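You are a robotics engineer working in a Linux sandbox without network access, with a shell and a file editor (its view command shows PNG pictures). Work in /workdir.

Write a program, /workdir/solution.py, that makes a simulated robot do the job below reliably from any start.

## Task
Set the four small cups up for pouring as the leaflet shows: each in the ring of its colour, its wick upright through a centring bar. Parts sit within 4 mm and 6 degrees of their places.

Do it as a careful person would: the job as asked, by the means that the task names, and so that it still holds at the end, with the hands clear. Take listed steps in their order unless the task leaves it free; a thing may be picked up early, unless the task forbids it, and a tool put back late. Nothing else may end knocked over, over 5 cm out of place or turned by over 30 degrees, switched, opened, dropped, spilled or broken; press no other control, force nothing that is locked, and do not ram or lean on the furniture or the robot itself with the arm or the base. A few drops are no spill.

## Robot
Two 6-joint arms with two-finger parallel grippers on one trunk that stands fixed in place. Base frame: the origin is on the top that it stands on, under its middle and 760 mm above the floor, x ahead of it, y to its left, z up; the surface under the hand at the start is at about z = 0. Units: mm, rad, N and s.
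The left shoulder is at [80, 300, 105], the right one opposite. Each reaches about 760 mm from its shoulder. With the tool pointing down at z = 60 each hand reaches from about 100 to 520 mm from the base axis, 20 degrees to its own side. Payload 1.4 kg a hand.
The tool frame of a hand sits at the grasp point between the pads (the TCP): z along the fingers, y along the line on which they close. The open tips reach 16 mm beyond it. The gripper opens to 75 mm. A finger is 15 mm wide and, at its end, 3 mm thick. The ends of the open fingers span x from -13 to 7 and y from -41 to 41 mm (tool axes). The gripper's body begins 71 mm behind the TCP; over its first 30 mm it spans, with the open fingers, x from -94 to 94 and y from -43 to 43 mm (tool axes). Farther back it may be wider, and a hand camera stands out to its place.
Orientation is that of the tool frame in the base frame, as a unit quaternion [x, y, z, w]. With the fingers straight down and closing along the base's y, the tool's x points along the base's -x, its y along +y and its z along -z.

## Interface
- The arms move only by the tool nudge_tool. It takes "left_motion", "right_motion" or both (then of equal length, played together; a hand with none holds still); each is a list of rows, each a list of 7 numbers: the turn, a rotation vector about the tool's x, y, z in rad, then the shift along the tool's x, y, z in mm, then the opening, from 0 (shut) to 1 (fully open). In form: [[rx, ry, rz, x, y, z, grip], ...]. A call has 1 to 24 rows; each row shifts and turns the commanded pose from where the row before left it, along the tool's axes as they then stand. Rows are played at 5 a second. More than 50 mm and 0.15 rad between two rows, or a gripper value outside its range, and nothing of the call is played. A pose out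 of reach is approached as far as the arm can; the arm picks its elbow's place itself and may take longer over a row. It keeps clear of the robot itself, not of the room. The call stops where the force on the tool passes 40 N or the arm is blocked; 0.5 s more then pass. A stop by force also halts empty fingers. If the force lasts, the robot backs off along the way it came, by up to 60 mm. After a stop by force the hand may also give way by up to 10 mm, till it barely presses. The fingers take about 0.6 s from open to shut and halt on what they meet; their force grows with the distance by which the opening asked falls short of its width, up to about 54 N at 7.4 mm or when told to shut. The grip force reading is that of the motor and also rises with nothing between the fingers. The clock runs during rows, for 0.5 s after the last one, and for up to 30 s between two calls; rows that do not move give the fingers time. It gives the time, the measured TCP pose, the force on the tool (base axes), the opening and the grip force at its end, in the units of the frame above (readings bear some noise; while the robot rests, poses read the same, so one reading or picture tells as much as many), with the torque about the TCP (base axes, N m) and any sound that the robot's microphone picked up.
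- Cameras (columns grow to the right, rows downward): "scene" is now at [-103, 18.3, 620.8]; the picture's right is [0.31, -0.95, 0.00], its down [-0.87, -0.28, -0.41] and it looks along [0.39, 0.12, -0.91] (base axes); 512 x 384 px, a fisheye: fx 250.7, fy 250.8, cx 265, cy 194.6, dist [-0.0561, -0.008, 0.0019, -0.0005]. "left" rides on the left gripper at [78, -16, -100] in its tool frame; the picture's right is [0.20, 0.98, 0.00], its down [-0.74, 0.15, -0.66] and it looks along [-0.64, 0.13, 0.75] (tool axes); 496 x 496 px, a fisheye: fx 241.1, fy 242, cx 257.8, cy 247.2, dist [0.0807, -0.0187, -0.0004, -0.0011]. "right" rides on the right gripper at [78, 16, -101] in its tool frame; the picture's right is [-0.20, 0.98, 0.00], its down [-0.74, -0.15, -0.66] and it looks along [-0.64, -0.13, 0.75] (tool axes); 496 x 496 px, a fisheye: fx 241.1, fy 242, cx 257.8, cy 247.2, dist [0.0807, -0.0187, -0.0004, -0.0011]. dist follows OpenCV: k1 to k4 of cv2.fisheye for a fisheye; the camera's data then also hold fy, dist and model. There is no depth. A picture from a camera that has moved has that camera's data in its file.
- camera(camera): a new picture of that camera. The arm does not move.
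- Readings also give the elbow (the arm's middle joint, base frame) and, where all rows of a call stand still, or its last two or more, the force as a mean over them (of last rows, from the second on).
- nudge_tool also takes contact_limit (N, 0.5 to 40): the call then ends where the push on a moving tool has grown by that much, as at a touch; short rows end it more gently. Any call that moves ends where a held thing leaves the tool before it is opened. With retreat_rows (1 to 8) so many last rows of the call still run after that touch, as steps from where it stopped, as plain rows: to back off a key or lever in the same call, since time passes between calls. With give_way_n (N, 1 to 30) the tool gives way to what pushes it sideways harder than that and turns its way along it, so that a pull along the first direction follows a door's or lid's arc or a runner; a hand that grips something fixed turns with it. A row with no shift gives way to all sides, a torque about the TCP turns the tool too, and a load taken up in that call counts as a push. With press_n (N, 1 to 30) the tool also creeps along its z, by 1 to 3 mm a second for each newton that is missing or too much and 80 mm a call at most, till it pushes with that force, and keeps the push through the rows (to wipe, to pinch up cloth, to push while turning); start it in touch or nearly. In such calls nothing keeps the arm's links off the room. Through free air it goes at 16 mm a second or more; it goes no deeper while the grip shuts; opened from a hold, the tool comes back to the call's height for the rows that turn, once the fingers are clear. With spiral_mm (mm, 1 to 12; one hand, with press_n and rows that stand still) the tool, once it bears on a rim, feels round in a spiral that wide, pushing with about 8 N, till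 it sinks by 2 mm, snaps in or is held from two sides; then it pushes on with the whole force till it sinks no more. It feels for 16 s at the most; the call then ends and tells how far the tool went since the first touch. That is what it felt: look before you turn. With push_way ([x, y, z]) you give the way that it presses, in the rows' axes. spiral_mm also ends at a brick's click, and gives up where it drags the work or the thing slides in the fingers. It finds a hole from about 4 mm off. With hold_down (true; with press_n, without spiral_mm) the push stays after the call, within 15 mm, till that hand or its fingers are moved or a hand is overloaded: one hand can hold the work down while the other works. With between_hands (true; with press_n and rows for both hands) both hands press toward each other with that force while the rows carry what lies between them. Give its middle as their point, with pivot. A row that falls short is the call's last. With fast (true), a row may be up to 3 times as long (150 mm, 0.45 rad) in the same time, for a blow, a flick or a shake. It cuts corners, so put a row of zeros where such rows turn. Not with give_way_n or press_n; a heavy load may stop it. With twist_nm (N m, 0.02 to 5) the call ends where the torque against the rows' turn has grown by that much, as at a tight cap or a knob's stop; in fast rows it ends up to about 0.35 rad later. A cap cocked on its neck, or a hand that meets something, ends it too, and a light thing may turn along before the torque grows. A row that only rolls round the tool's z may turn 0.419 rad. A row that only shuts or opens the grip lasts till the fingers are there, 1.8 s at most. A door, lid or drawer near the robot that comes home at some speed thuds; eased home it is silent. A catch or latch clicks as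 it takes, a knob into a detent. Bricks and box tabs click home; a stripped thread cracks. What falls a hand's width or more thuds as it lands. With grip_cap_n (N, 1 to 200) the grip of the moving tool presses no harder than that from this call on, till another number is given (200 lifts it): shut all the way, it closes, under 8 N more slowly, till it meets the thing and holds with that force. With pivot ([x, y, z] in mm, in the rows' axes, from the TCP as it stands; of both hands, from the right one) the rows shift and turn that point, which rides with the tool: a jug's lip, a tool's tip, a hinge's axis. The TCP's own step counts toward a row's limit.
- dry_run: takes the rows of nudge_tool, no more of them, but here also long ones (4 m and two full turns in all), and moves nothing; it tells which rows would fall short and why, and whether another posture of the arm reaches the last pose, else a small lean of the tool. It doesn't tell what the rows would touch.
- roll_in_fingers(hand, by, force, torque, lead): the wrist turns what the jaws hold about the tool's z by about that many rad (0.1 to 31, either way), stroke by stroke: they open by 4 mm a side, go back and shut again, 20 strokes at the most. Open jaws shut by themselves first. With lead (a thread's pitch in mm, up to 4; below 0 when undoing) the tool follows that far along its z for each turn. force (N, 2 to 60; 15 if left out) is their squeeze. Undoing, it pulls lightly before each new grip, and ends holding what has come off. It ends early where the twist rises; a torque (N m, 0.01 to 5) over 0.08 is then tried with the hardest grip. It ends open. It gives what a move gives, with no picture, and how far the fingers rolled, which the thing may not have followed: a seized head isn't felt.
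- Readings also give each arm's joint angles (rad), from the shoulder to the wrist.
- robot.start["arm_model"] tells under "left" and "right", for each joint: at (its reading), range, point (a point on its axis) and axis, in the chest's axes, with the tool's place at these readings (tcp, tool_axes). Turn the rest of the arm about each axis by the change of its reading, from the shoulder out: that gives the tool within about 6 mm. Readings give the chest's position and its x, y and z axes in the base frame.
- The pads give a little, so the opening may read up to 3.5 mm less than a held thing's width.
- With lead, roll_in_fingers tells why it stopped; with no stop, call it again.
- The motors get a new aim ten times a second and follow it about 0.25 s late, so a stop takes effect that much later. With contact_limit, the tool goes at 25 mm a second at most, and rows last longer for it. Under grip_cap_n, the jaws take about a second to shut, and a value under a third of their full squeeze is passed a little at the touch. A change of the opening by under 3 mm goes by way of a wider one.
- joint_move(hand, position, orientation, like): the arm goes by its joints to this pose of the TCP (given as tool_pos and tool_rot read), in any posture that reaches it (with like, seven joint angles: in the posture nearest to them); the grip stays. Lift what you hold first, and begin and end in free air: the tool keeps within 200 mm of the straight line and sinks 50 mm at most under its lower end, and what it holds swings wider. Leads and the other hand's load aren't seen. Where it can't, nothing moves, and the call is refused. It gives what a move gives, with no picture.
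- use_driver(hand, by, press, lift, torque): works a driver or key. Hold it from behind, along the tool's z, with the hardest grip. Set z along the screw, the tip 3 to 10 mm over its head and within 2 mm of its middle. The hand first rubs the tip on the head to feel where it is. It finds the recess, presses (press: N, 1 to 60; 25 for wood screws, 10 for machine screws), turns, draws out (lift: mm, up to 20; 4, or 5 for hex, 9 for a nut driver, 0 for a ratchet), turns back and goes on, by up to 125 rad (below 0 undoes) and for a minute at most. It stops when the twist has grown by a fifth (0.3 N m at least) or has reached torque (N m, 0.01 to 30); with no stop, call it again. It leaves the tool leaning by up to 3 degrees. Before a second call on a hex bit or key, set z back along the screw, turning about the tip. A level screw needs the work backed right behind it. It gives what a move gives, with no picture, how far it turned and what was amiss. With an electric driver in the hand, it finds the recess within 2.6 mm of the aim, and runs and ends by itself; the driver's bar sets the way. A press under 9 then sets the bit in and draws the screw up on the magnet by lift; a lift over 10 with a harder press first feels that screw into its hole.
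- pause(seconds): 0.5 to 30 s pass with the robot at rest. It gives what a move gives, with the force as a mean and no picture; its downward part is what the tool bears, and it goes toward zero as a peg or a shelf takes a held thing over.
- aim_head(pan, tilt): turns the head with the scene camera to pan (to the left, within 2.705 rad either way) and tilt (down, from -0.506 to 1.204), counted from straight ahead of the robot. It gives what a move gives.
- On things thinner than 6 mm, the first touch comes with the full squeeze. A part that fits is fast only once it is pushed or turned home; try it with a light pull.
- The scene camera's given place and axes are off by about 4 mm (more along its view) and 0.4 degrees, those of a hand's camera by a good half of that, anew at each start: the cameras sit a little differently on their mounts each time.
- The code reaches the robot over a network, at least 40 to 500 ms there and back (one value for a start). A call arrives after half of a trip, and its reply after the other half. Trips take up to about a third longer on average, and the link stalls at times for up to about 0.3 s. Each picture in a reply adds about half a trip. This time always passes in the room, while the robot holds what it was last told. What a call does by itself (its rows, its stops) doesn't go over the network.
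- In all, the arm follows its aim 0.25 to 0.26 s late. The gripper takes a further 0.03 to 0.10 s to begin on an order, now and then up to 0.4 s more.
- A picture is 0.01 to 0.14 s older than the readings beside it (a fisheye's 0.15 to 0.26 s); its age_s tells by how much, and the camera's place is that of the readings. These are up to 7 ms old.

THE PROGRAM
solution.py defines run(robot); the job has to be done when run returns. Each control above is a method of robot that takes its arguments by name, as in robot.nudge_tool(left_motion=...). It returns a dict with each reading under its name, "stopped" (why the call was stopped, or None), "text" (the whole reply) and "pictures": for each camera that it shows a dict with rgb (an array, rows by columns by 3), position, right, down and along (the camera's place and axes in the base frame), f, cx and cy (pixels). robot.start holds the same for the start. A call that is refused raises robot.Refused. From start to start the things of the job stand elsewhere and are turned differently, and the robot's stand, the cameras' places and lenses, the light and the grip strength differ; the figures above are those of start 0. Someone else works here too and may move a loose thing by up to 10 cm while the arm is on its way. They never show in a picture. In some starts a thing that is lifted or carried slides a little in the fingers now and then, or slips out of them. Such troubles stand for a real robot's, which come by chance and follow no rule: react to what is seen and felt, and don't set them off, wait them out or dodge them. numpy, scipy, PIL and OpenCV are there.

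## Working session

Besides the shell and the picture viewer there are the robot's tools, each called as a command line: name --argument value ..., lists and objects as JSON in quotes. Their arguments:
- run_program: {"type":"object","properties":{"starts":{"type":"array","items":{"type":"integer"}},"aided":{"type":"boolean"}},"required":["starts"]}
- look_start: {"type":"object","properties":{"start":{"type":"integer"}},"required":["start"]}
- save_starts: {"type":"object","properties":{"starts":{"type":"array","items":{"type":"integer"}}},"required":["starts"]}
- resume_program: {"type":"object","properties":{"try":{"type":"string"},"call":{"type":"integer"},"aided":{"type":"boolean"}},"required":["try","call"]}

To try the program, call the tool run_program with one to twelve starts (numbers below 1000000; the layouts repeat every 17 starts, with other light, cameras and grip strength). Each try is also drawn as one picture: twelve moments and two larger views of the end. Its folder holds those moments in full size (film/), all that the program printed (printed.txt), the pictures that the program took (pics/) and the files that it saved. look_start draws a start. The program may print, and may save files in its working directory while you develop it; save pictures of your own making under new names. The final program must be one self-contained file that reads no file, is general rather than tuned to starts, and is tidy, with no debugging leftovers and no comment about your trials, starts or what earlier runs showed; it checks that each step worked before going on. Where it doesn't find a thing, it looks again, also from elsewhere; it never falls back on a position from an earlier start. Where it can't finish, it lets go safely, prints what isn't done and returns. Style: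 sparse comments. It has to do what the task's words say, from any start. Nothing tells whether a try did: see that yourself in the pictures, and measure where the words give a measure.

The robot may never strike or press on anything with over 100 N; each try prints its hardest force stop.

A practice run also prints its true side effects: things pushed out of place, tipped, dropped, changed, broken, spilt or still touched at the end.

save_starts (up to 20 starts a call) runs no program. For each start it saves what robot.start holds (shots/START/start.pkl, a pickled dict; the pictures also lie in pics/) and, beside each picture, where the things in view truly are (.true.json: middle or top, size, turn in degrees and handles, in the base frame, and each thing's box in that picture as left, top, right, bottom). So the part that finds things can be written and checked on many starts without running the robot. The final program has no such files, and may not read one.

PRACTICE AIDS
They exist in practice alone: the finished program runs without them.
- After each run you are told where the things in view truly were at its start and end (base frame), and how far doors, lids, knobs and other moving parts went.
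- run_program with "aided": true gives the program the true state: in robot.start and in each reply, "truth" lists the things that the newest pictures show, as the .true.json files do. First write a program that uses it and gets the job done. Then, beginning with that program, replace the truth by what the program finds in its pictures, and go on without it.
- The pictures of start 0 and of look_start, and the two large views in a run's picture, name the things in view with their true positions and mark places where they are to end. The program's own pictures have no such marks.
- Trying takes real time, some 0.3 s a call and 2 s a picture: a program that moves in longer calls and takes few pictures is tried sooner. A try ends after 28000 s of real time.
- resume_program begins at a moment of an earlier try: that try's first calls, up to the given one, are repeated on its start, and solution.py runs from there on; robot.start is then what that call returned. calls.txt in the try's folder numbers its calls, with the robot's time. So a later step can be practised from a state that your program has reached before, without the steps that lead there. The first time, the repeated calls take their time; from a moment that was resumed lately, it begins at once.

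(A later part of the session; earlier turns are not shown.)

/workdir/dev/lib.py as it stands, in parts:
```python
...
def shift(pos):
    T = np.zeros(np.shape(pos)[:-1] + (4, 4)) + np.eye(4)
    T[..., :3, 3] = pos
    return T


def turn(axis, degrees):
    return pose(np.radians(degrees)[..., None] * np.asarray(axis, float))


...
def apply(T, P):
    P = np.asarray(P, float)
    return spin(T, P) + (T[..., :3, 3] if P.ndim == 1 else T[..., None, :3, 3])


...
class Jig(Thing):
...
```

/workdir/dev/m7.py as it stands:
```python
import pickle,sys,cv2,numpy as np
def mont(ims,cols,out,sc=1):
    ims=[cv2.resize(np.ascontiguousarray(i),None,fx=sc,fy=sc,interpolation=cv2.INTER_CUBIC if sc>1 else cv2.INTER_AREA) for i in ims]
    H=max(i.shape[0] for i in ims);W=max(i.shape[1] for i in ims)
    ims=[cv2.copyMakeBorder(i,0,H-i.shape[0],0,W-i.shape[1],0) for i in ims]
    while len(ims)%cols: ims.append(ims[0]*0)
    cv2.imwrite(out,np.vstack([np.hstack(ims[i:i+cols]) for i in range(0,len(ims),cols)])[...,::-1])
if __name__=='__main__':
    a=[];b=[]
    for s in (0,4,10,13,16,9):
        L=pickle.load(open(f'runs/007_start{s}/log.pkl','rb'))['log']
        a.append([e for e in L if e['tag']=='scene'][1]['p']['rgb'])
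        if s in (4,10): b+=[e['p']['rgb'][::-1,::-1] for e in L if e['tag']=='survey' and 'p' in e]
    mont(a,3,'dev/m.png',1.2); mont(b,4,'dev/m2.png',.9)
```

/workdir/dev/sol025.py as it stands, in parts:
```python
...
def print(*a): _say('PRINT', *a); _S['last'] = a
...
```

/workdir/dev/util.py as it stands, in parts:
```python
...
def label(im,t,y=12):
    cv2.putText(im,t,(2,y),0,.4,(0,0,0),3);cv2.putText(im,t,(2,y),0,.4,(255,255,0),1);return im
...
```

View /workdir/dev/m.png

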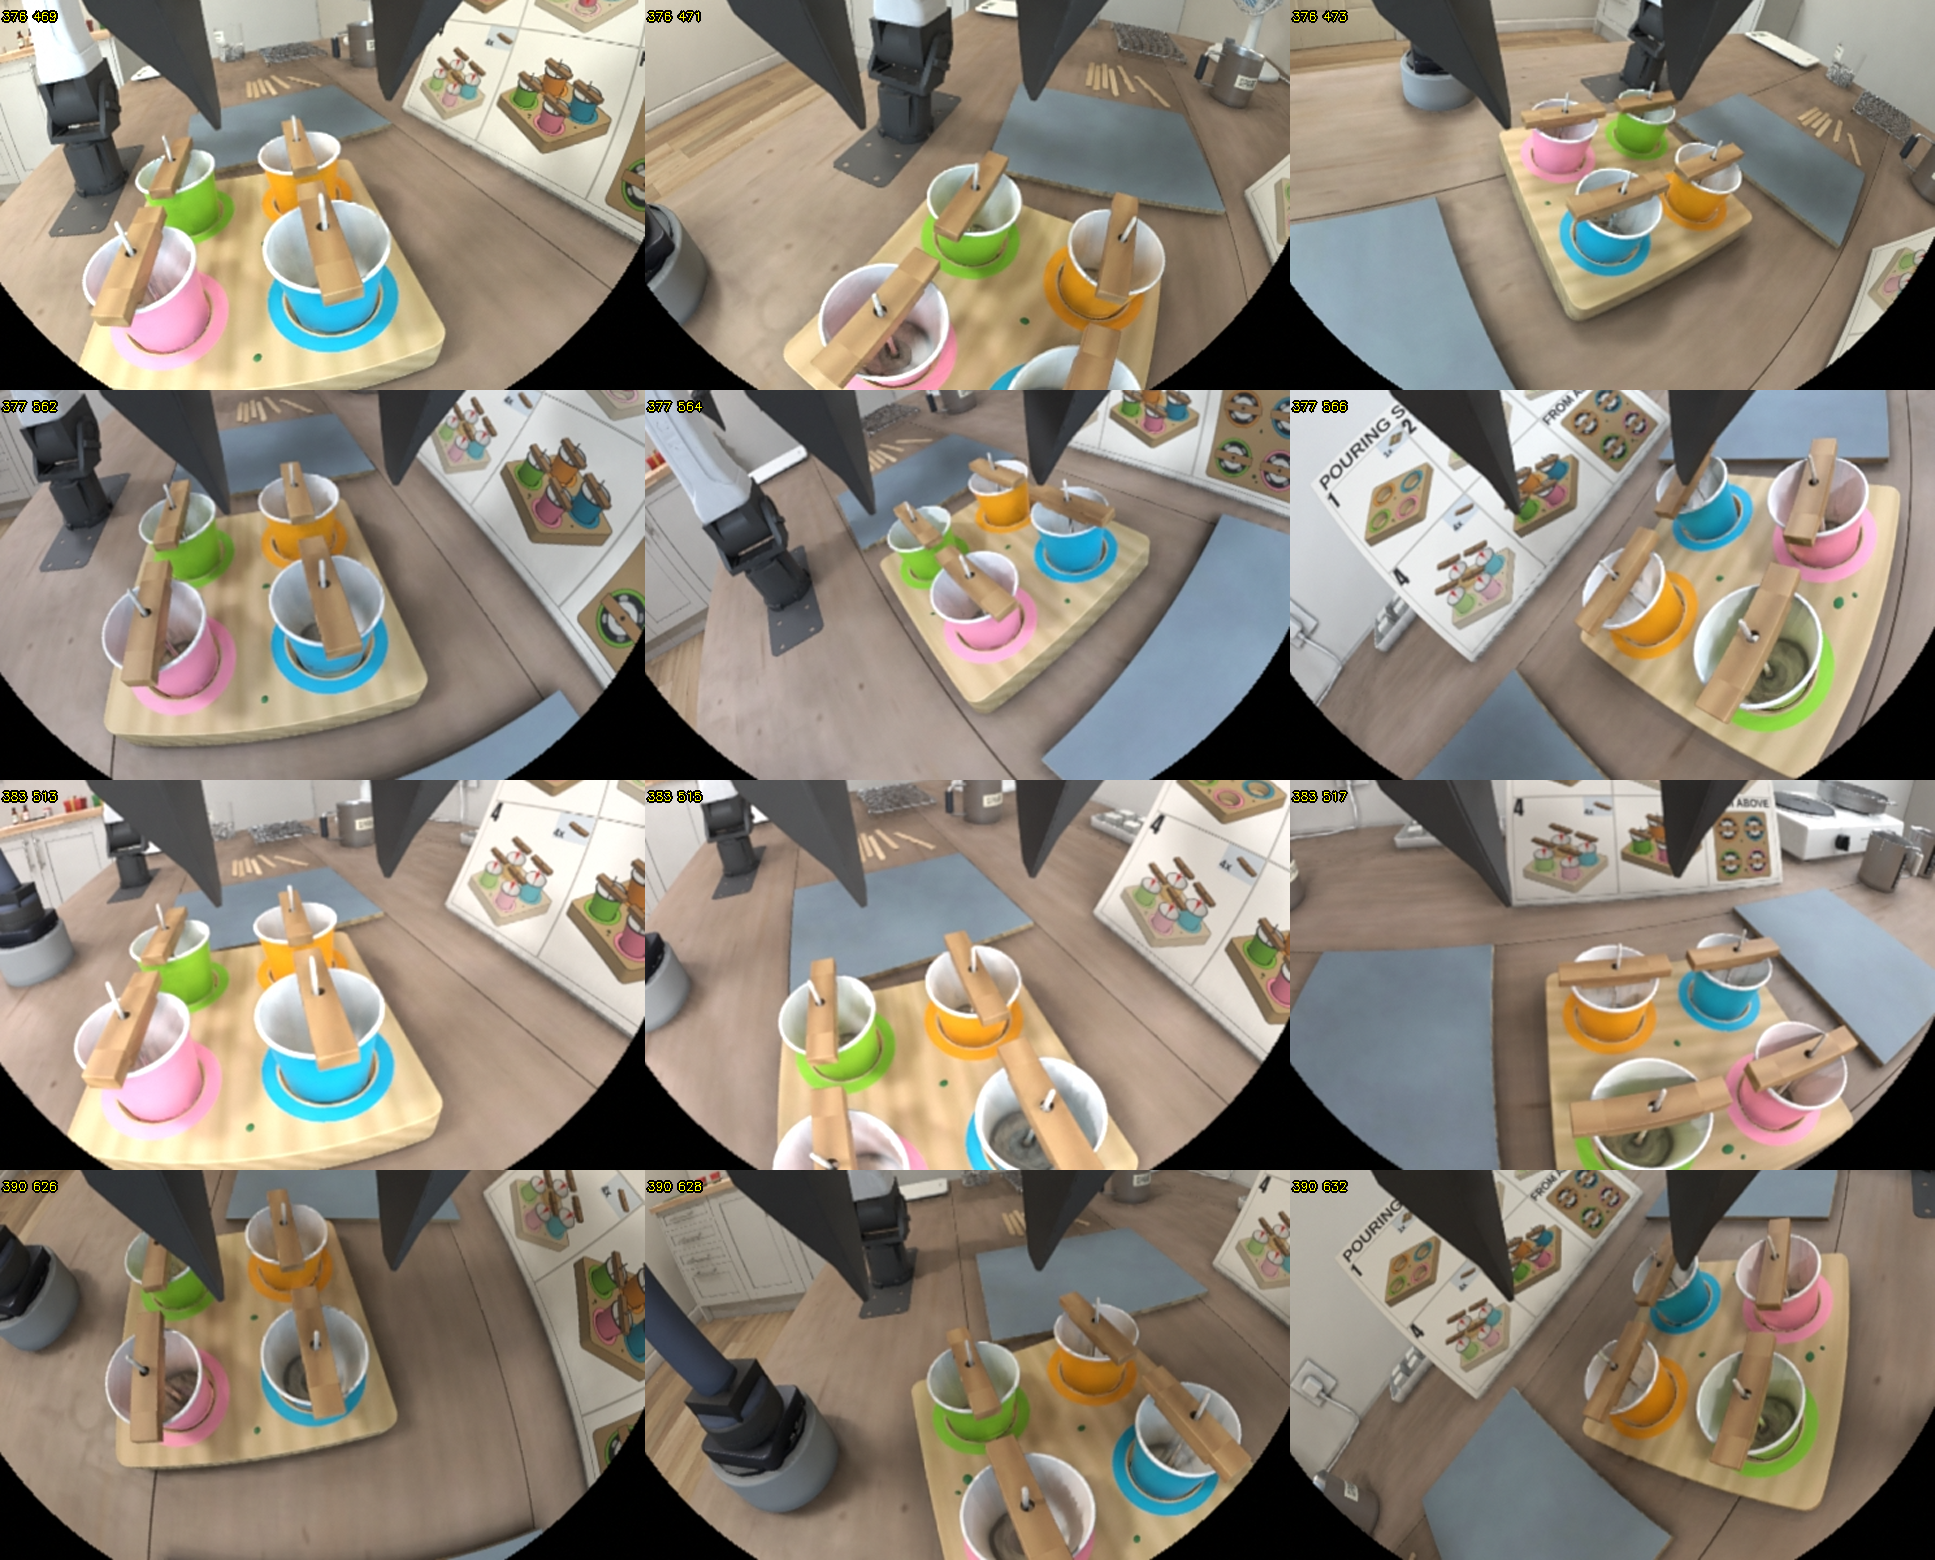

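```bash
cd /workdir/dev; cat > x106.py <<'E'
from util import *
D={
374:((256,93,-91),[(304,139),(302,44),(211,140),(208,47)],[(213,141),(304,138),(208,47),(302,44)],[(207,45,77,-92),(304,139,75,89),(212,140,75,86),(302,42,76,88)]),
376:((237,118,-96),[(288,161),(279,67),(194,169),(186,76)],[(187,74),(194,169),(279,67)],[(186,76,75,84),(195,169,75,85),(279,68,75,85),(287,161,75,85)]),
377:((274,117,-92),[(322,164),(320,71),(228,165),(226,73)],[(228,167),(225,72),(320,164)],[(228,165,75,-91),(320,70,77,89),(226,72,75,90),(321,163,76,88)]),
378:((241,-212,-87),[(285,-162),(292,-256),(191,-167),(197,-261)],[(189,-167),(286,-162),(197,-262),(291,-255)],[(197,-261,75,93),(190,-168,75,96),(286,-162,77,92),(291,-256,75,94)]),
381:((268,-169,-87),[(313,-120),(318,-214),(218,-124),(224,-219)],[(217,-126),(222,-219),(314,-119),(315,-215)],[(224,-219,75,93),(218,-124,75,-87),(312,-120,75,-87),(317,-214,75,-87)]),
383:((260,-174,-96),[(312,-131),(302,-224),(218,-123),(210,-215)],[(208,-216),(216,-123),(301,-225)],[(210,-215,75,-96),(311,-132,75,-96),(217,-122,75,-96),(303,-224,75,84)]),
385:((247,119,-80),[(286,172),(302,80),(192,157),(209,64)],[(193,155),(287,173),(209,65),(302,80)],[(208,64,75,-82),(192,156,77,-80),(286,173,75,-81),(302,82,77,100)]),
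387:((223,109,-116),[(287,131),(246,46),(202,171),(161,87)],[(201,171),(162,88),(286,129),(246,46)],[(162,87,75,63),(245,46,75,-116),(202,172,75,-115),(284,130,77,-116)]),
388:((230,107,-106),[(288,139),(262,48),(198,165),(172,74)],[(198,164),(288,139),(172,73),(263,49)],[(173,72,77,74),(199,164,75,74),(288,138,75,-104),(263,48,75,74)]),
389:((251,-151,-89),[(298,-103),(298,-198),(204,-104),(206,-198)],[(203,-105),(205,-197),(299,-103),(301,-196)],[(206,-198,75,91),(300,-195,77,92),(298,-105,76,91),(202,-106,77,-89)]),
390:((226,-18,-79),[(263,37),(281,-56),(171,19),(188,-73)],[],[(282,-56,75,-80),(188,-74,75,-79),(170,19,75,101),(261,36,75,101)]),
395:((241,-212,-87),[(286,-163),(291,-257),(192,-168),(197,-261)],[(191,-169),(285,-164),(197,-261),(291,-256)],[(199,-261,75,90),(191,-167,75,94),(287,-162,75,93),(292,-257,75,93)])}
for s,(J,C,W,B) in D.items():
    R=apply(shift([J[0],J[1],0])@turn(Z,J[2]),np.array(list(Jig.rings.values())))[:,:2]
    off=lambda p:np.linalg.norm(R-p[:2],axis=1).min()
    print(s,'cups %.1f'%max(map(off,C)),'wicks %.1f'%max(map(off,W),default=np.nan),'bars %.1f'%max(np.hypot(off(b),b[2]-75) for b in B),'bar turn %d'%max(abs((b[3]-J[2]+90)%180-90) for b in B))
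E
python x106.py; head -3 ../runs/031_start374/calls.txt | cut -c1-220; grep -n -i "stop\|left the" ../runs/031_start374/calls.txt | cut -c1-220 | head; rm -f m.png; python - <<'E'
from util import *
ims=[]
for s in (374,378,381,385,387,388,389,395):
    d=f'/workdir/runs/031_start{s}'
    F={int(f.split('/')[-1].split('_')[0]):f for f in glob.glob(d+'/pics/*.png')}
    n=sorted(F)[-1]; im=cv2.imread(F[n])[...,::-1]
    im=np.ascontiguousarray(im[::-1,::-1][196:]) if im.shape[0]==496 else cv2.resize(im,(496,300))
    ims.append(label(cv2.resize(im,None,fx=1.3,fy=1.3,interpolation=cv2.INTER_CUBIC),f'{s} {n}',20))
ims.append(ims[0]*0)
cv2.imwrite('m.png',np.vstack([np.hstack(ims[i:i+3]) for i in range(0,9,3)])[...,::-1])
E
```

```text
374 cups 1.4 wicks 3.2 bars 3.3 bar turn 3
376 cups 1.3 wicks 2.7 bars 2.0 bar turn 1
377 cups 2.7 wicks 3.1 bars 2.7 bar turn 2
378 cups 1.7 wicks 2.7 bars 2.2 bar turn 3
381 cups 0.8 wicks 2.8 bars 0.8 bar turn 0
383 cups 1.9 wicks 2.3 bars 2.0 bar turn 0
385 cups 1.7 wicks 2.2 bars 2.4 bar turn 2
387 cups 1.4 wicks 2.0 bars 2.8 bar turn 1
388 cups 0.9 wicks 1.8 bars 3.6 bar turn 2
389 cups 1.4 wicks 2.5 bars 3.2 bar turn 1
390 cups 0.8 wicks nan bars 2.4 bar turn 1
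395 cups 0.8 wicks 1.6 bars 2.5 bar turn 3
1 5.5 s nudge_tool
2 6.5 s nudge_tool
3 12.2 s nudge_tool
```

View /workdir/dev/m.png

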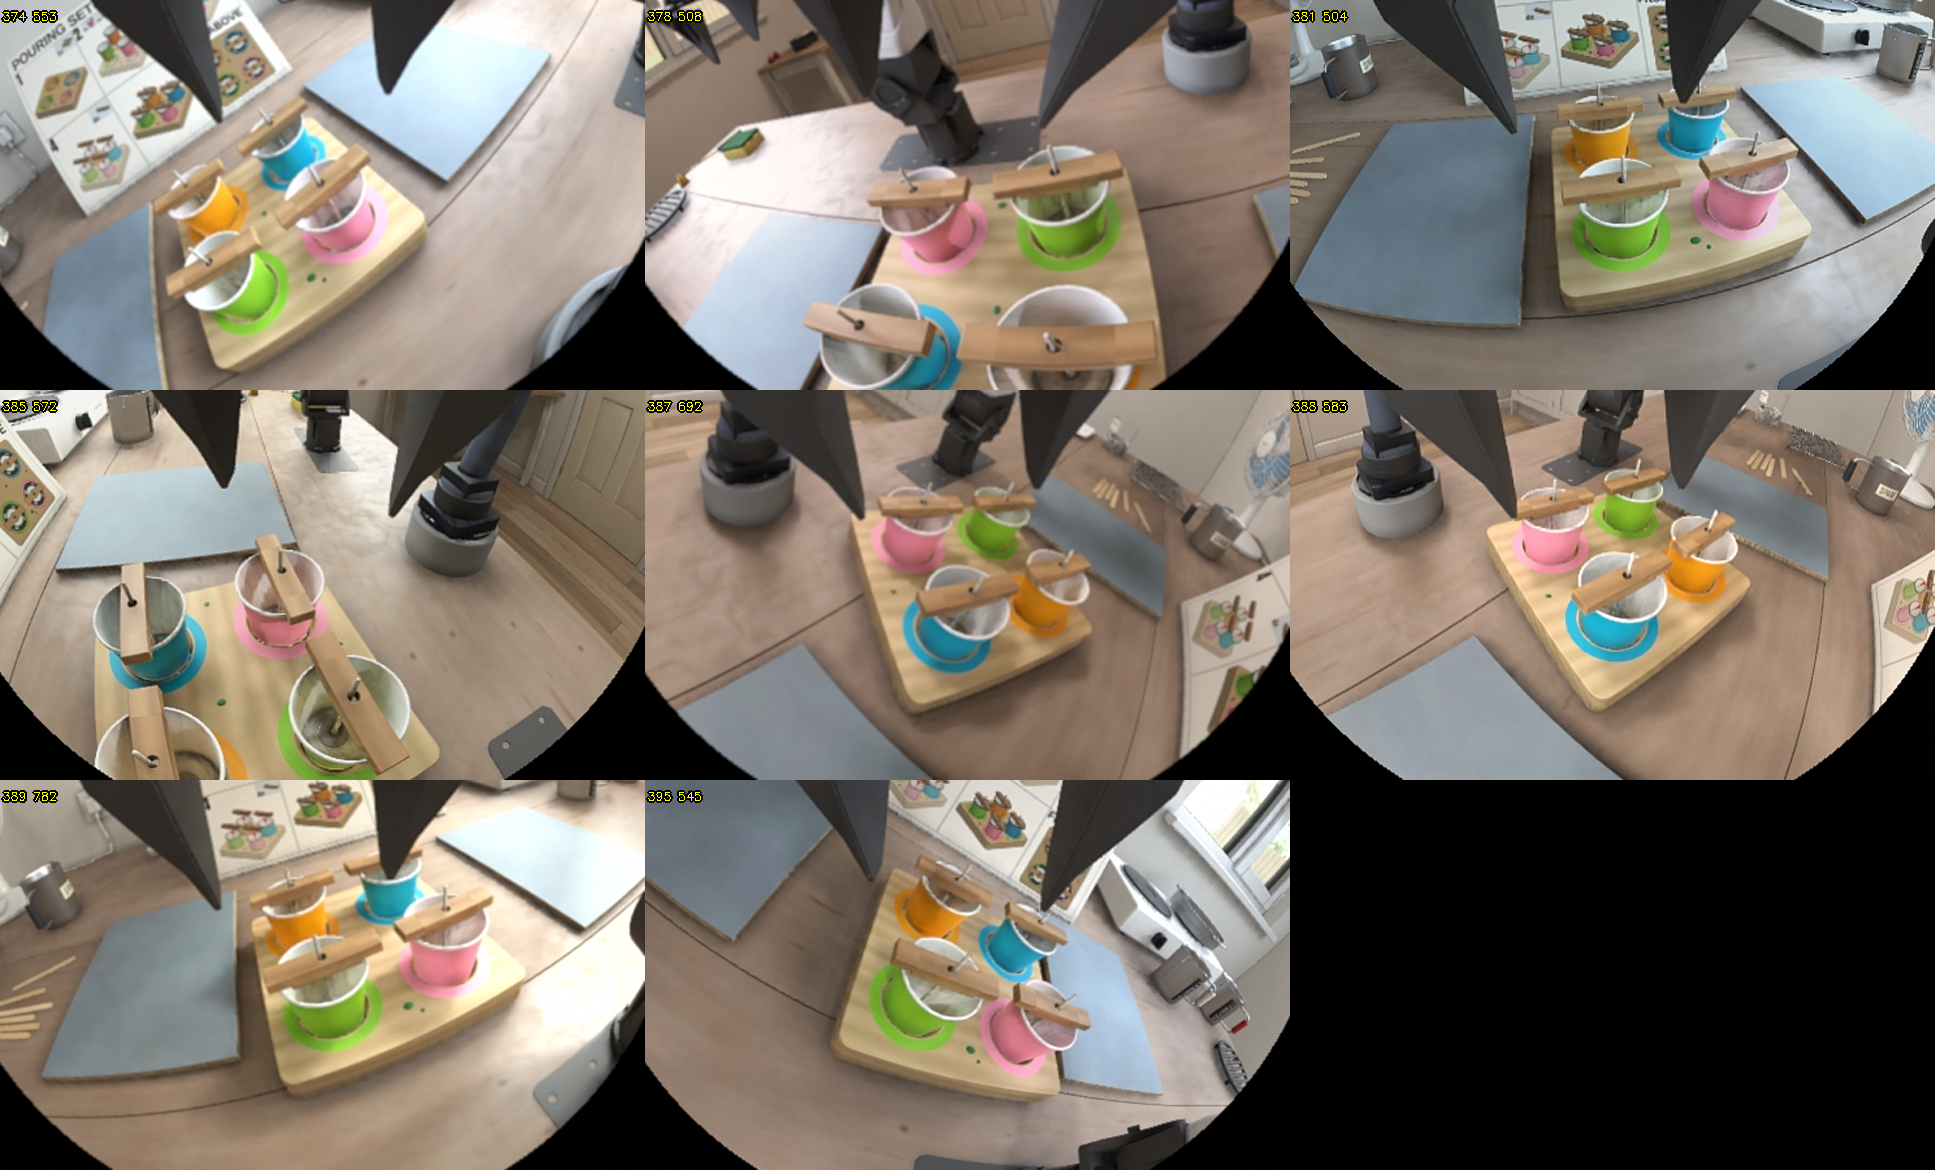

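```bash
cd /workdir/dev; ls ../runs/031_start374/pics/*.png | sed 's/.*\///; s/.png//' | awk -F_ '$1>330' | sort -n | tr '\n' ' '; rm -f m.png; python - <<'E'
from util import *
d='/workdir/runs/031_start374'
F={int(f.split('/')[-1].split('_')[0]):f for f in glob.glob(d+'/pics/*_left.png')}
ns=[n for n in sorted(F) if n>380][:24]
ims=[label(np.ascontiguousarray(cv2.imread(F[n])[::-1,::-1,::-1]),str(n),24) for n in ns]
mont(ims,6,'/workdir/dev/m.png',0.64)
E
grep -n "#" ../solution.py | grep -v "# ------" ; grep -n -i "open(\|import\|truth\|pickle" ../solution.py
```

```text
333_right 335_right 342_right 344_right 346_right 354_right 356_right 358_right 363_left 367_left 369_left 379_left 381_left 383_left 388_left 396_left 398_left 400_left 407_left 411_left 413_left 417_left 423_left 425_left 427_left 431_left 433_left 435_left 437_left 439_left 444_left 448_left 454_left 456_left 458_left 461_left 463_left 465_left 472_left 474_left 476_left 479_left 485_left 487_left 493_right 495_right 502_right 504_right 506_right 511_right 518_right 520_right 523_right 525_right 531_right 533_right 535_right 540_right 546_right 548_right 550_right 553_right 18:# Sizes in mm. The jig's frame lies on its top, with x from the orange ring to the blue one.
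183:# The hand cameras' mounts; by joint, the lead that a command needs over friction, bare and under load,
184:# and the share of that lead by which the drive gives.
191:# What the robot keeps apart: balls on the left hand (tool frame, with radii), and rods for the mast and its foot.
1094:        # The table's height as the hand last saw it; the arms' remaining errors make it vary from place to place.
1412:            # What has turned in the fingers may have to be let go of on an edge.
1445:# A fit or a plan that breaks down on an odd picture counts as a setback too.
1769:            # Held askew, by its edges: it goes to the nearest flat spot first.
1812:            # A bar is threaded on the wick, looked at again just over the rim, and not shifted once it lies on that.
1822:                # What is to tip over has to stand on its edge before the fingers open.
2:from collections import namedtuple
3:from contextlib import suppress
4:from copy import copy
5:from itertools import product
7:import cv2
8:import numpy as np
9:from scipy.ndimage import gaussian_filter1d
10:from scipy.optimize import least_squares
11:from scipy.spatial.transform import Rotation
```

View /workdir/dev/m.png

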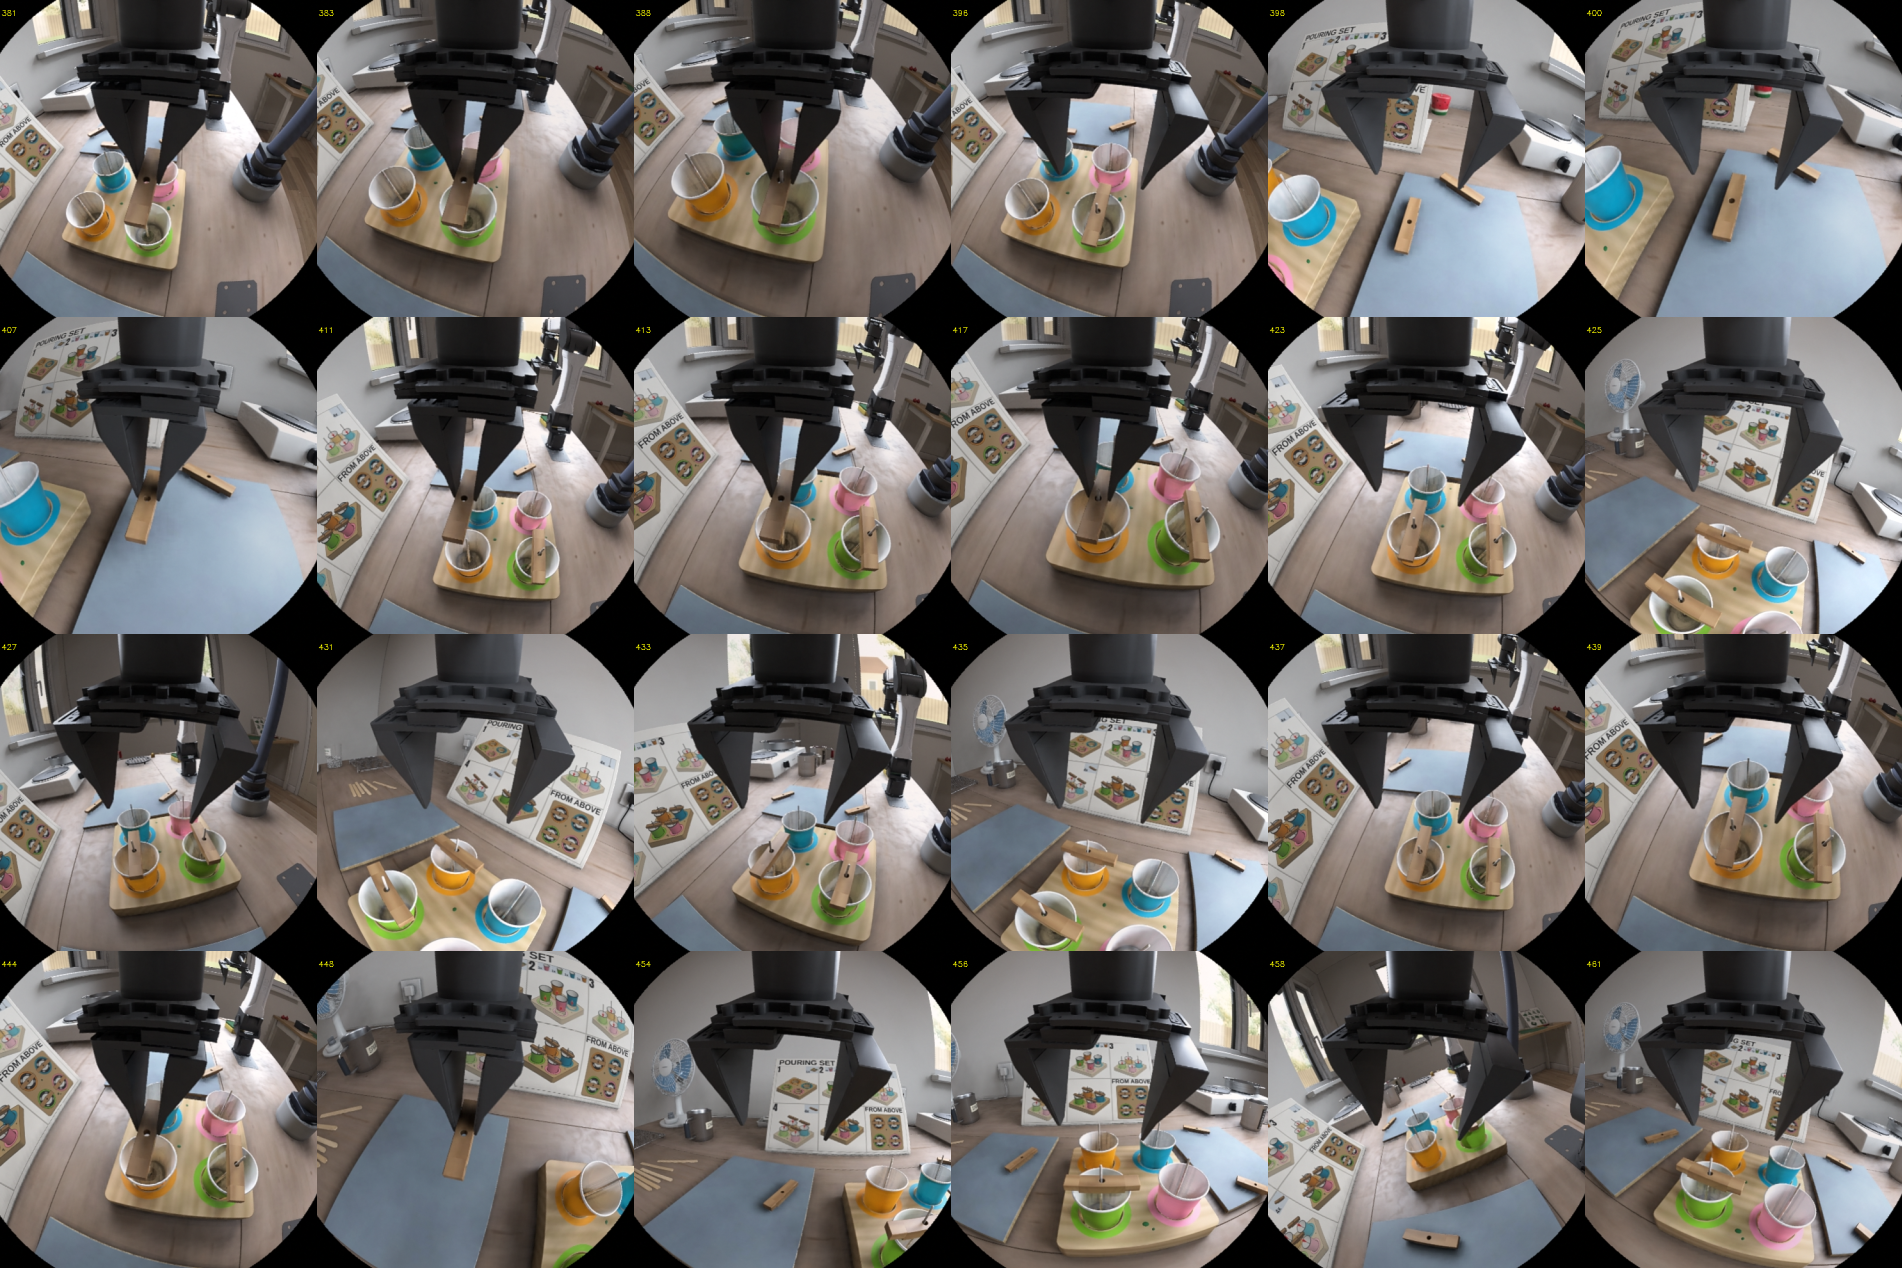

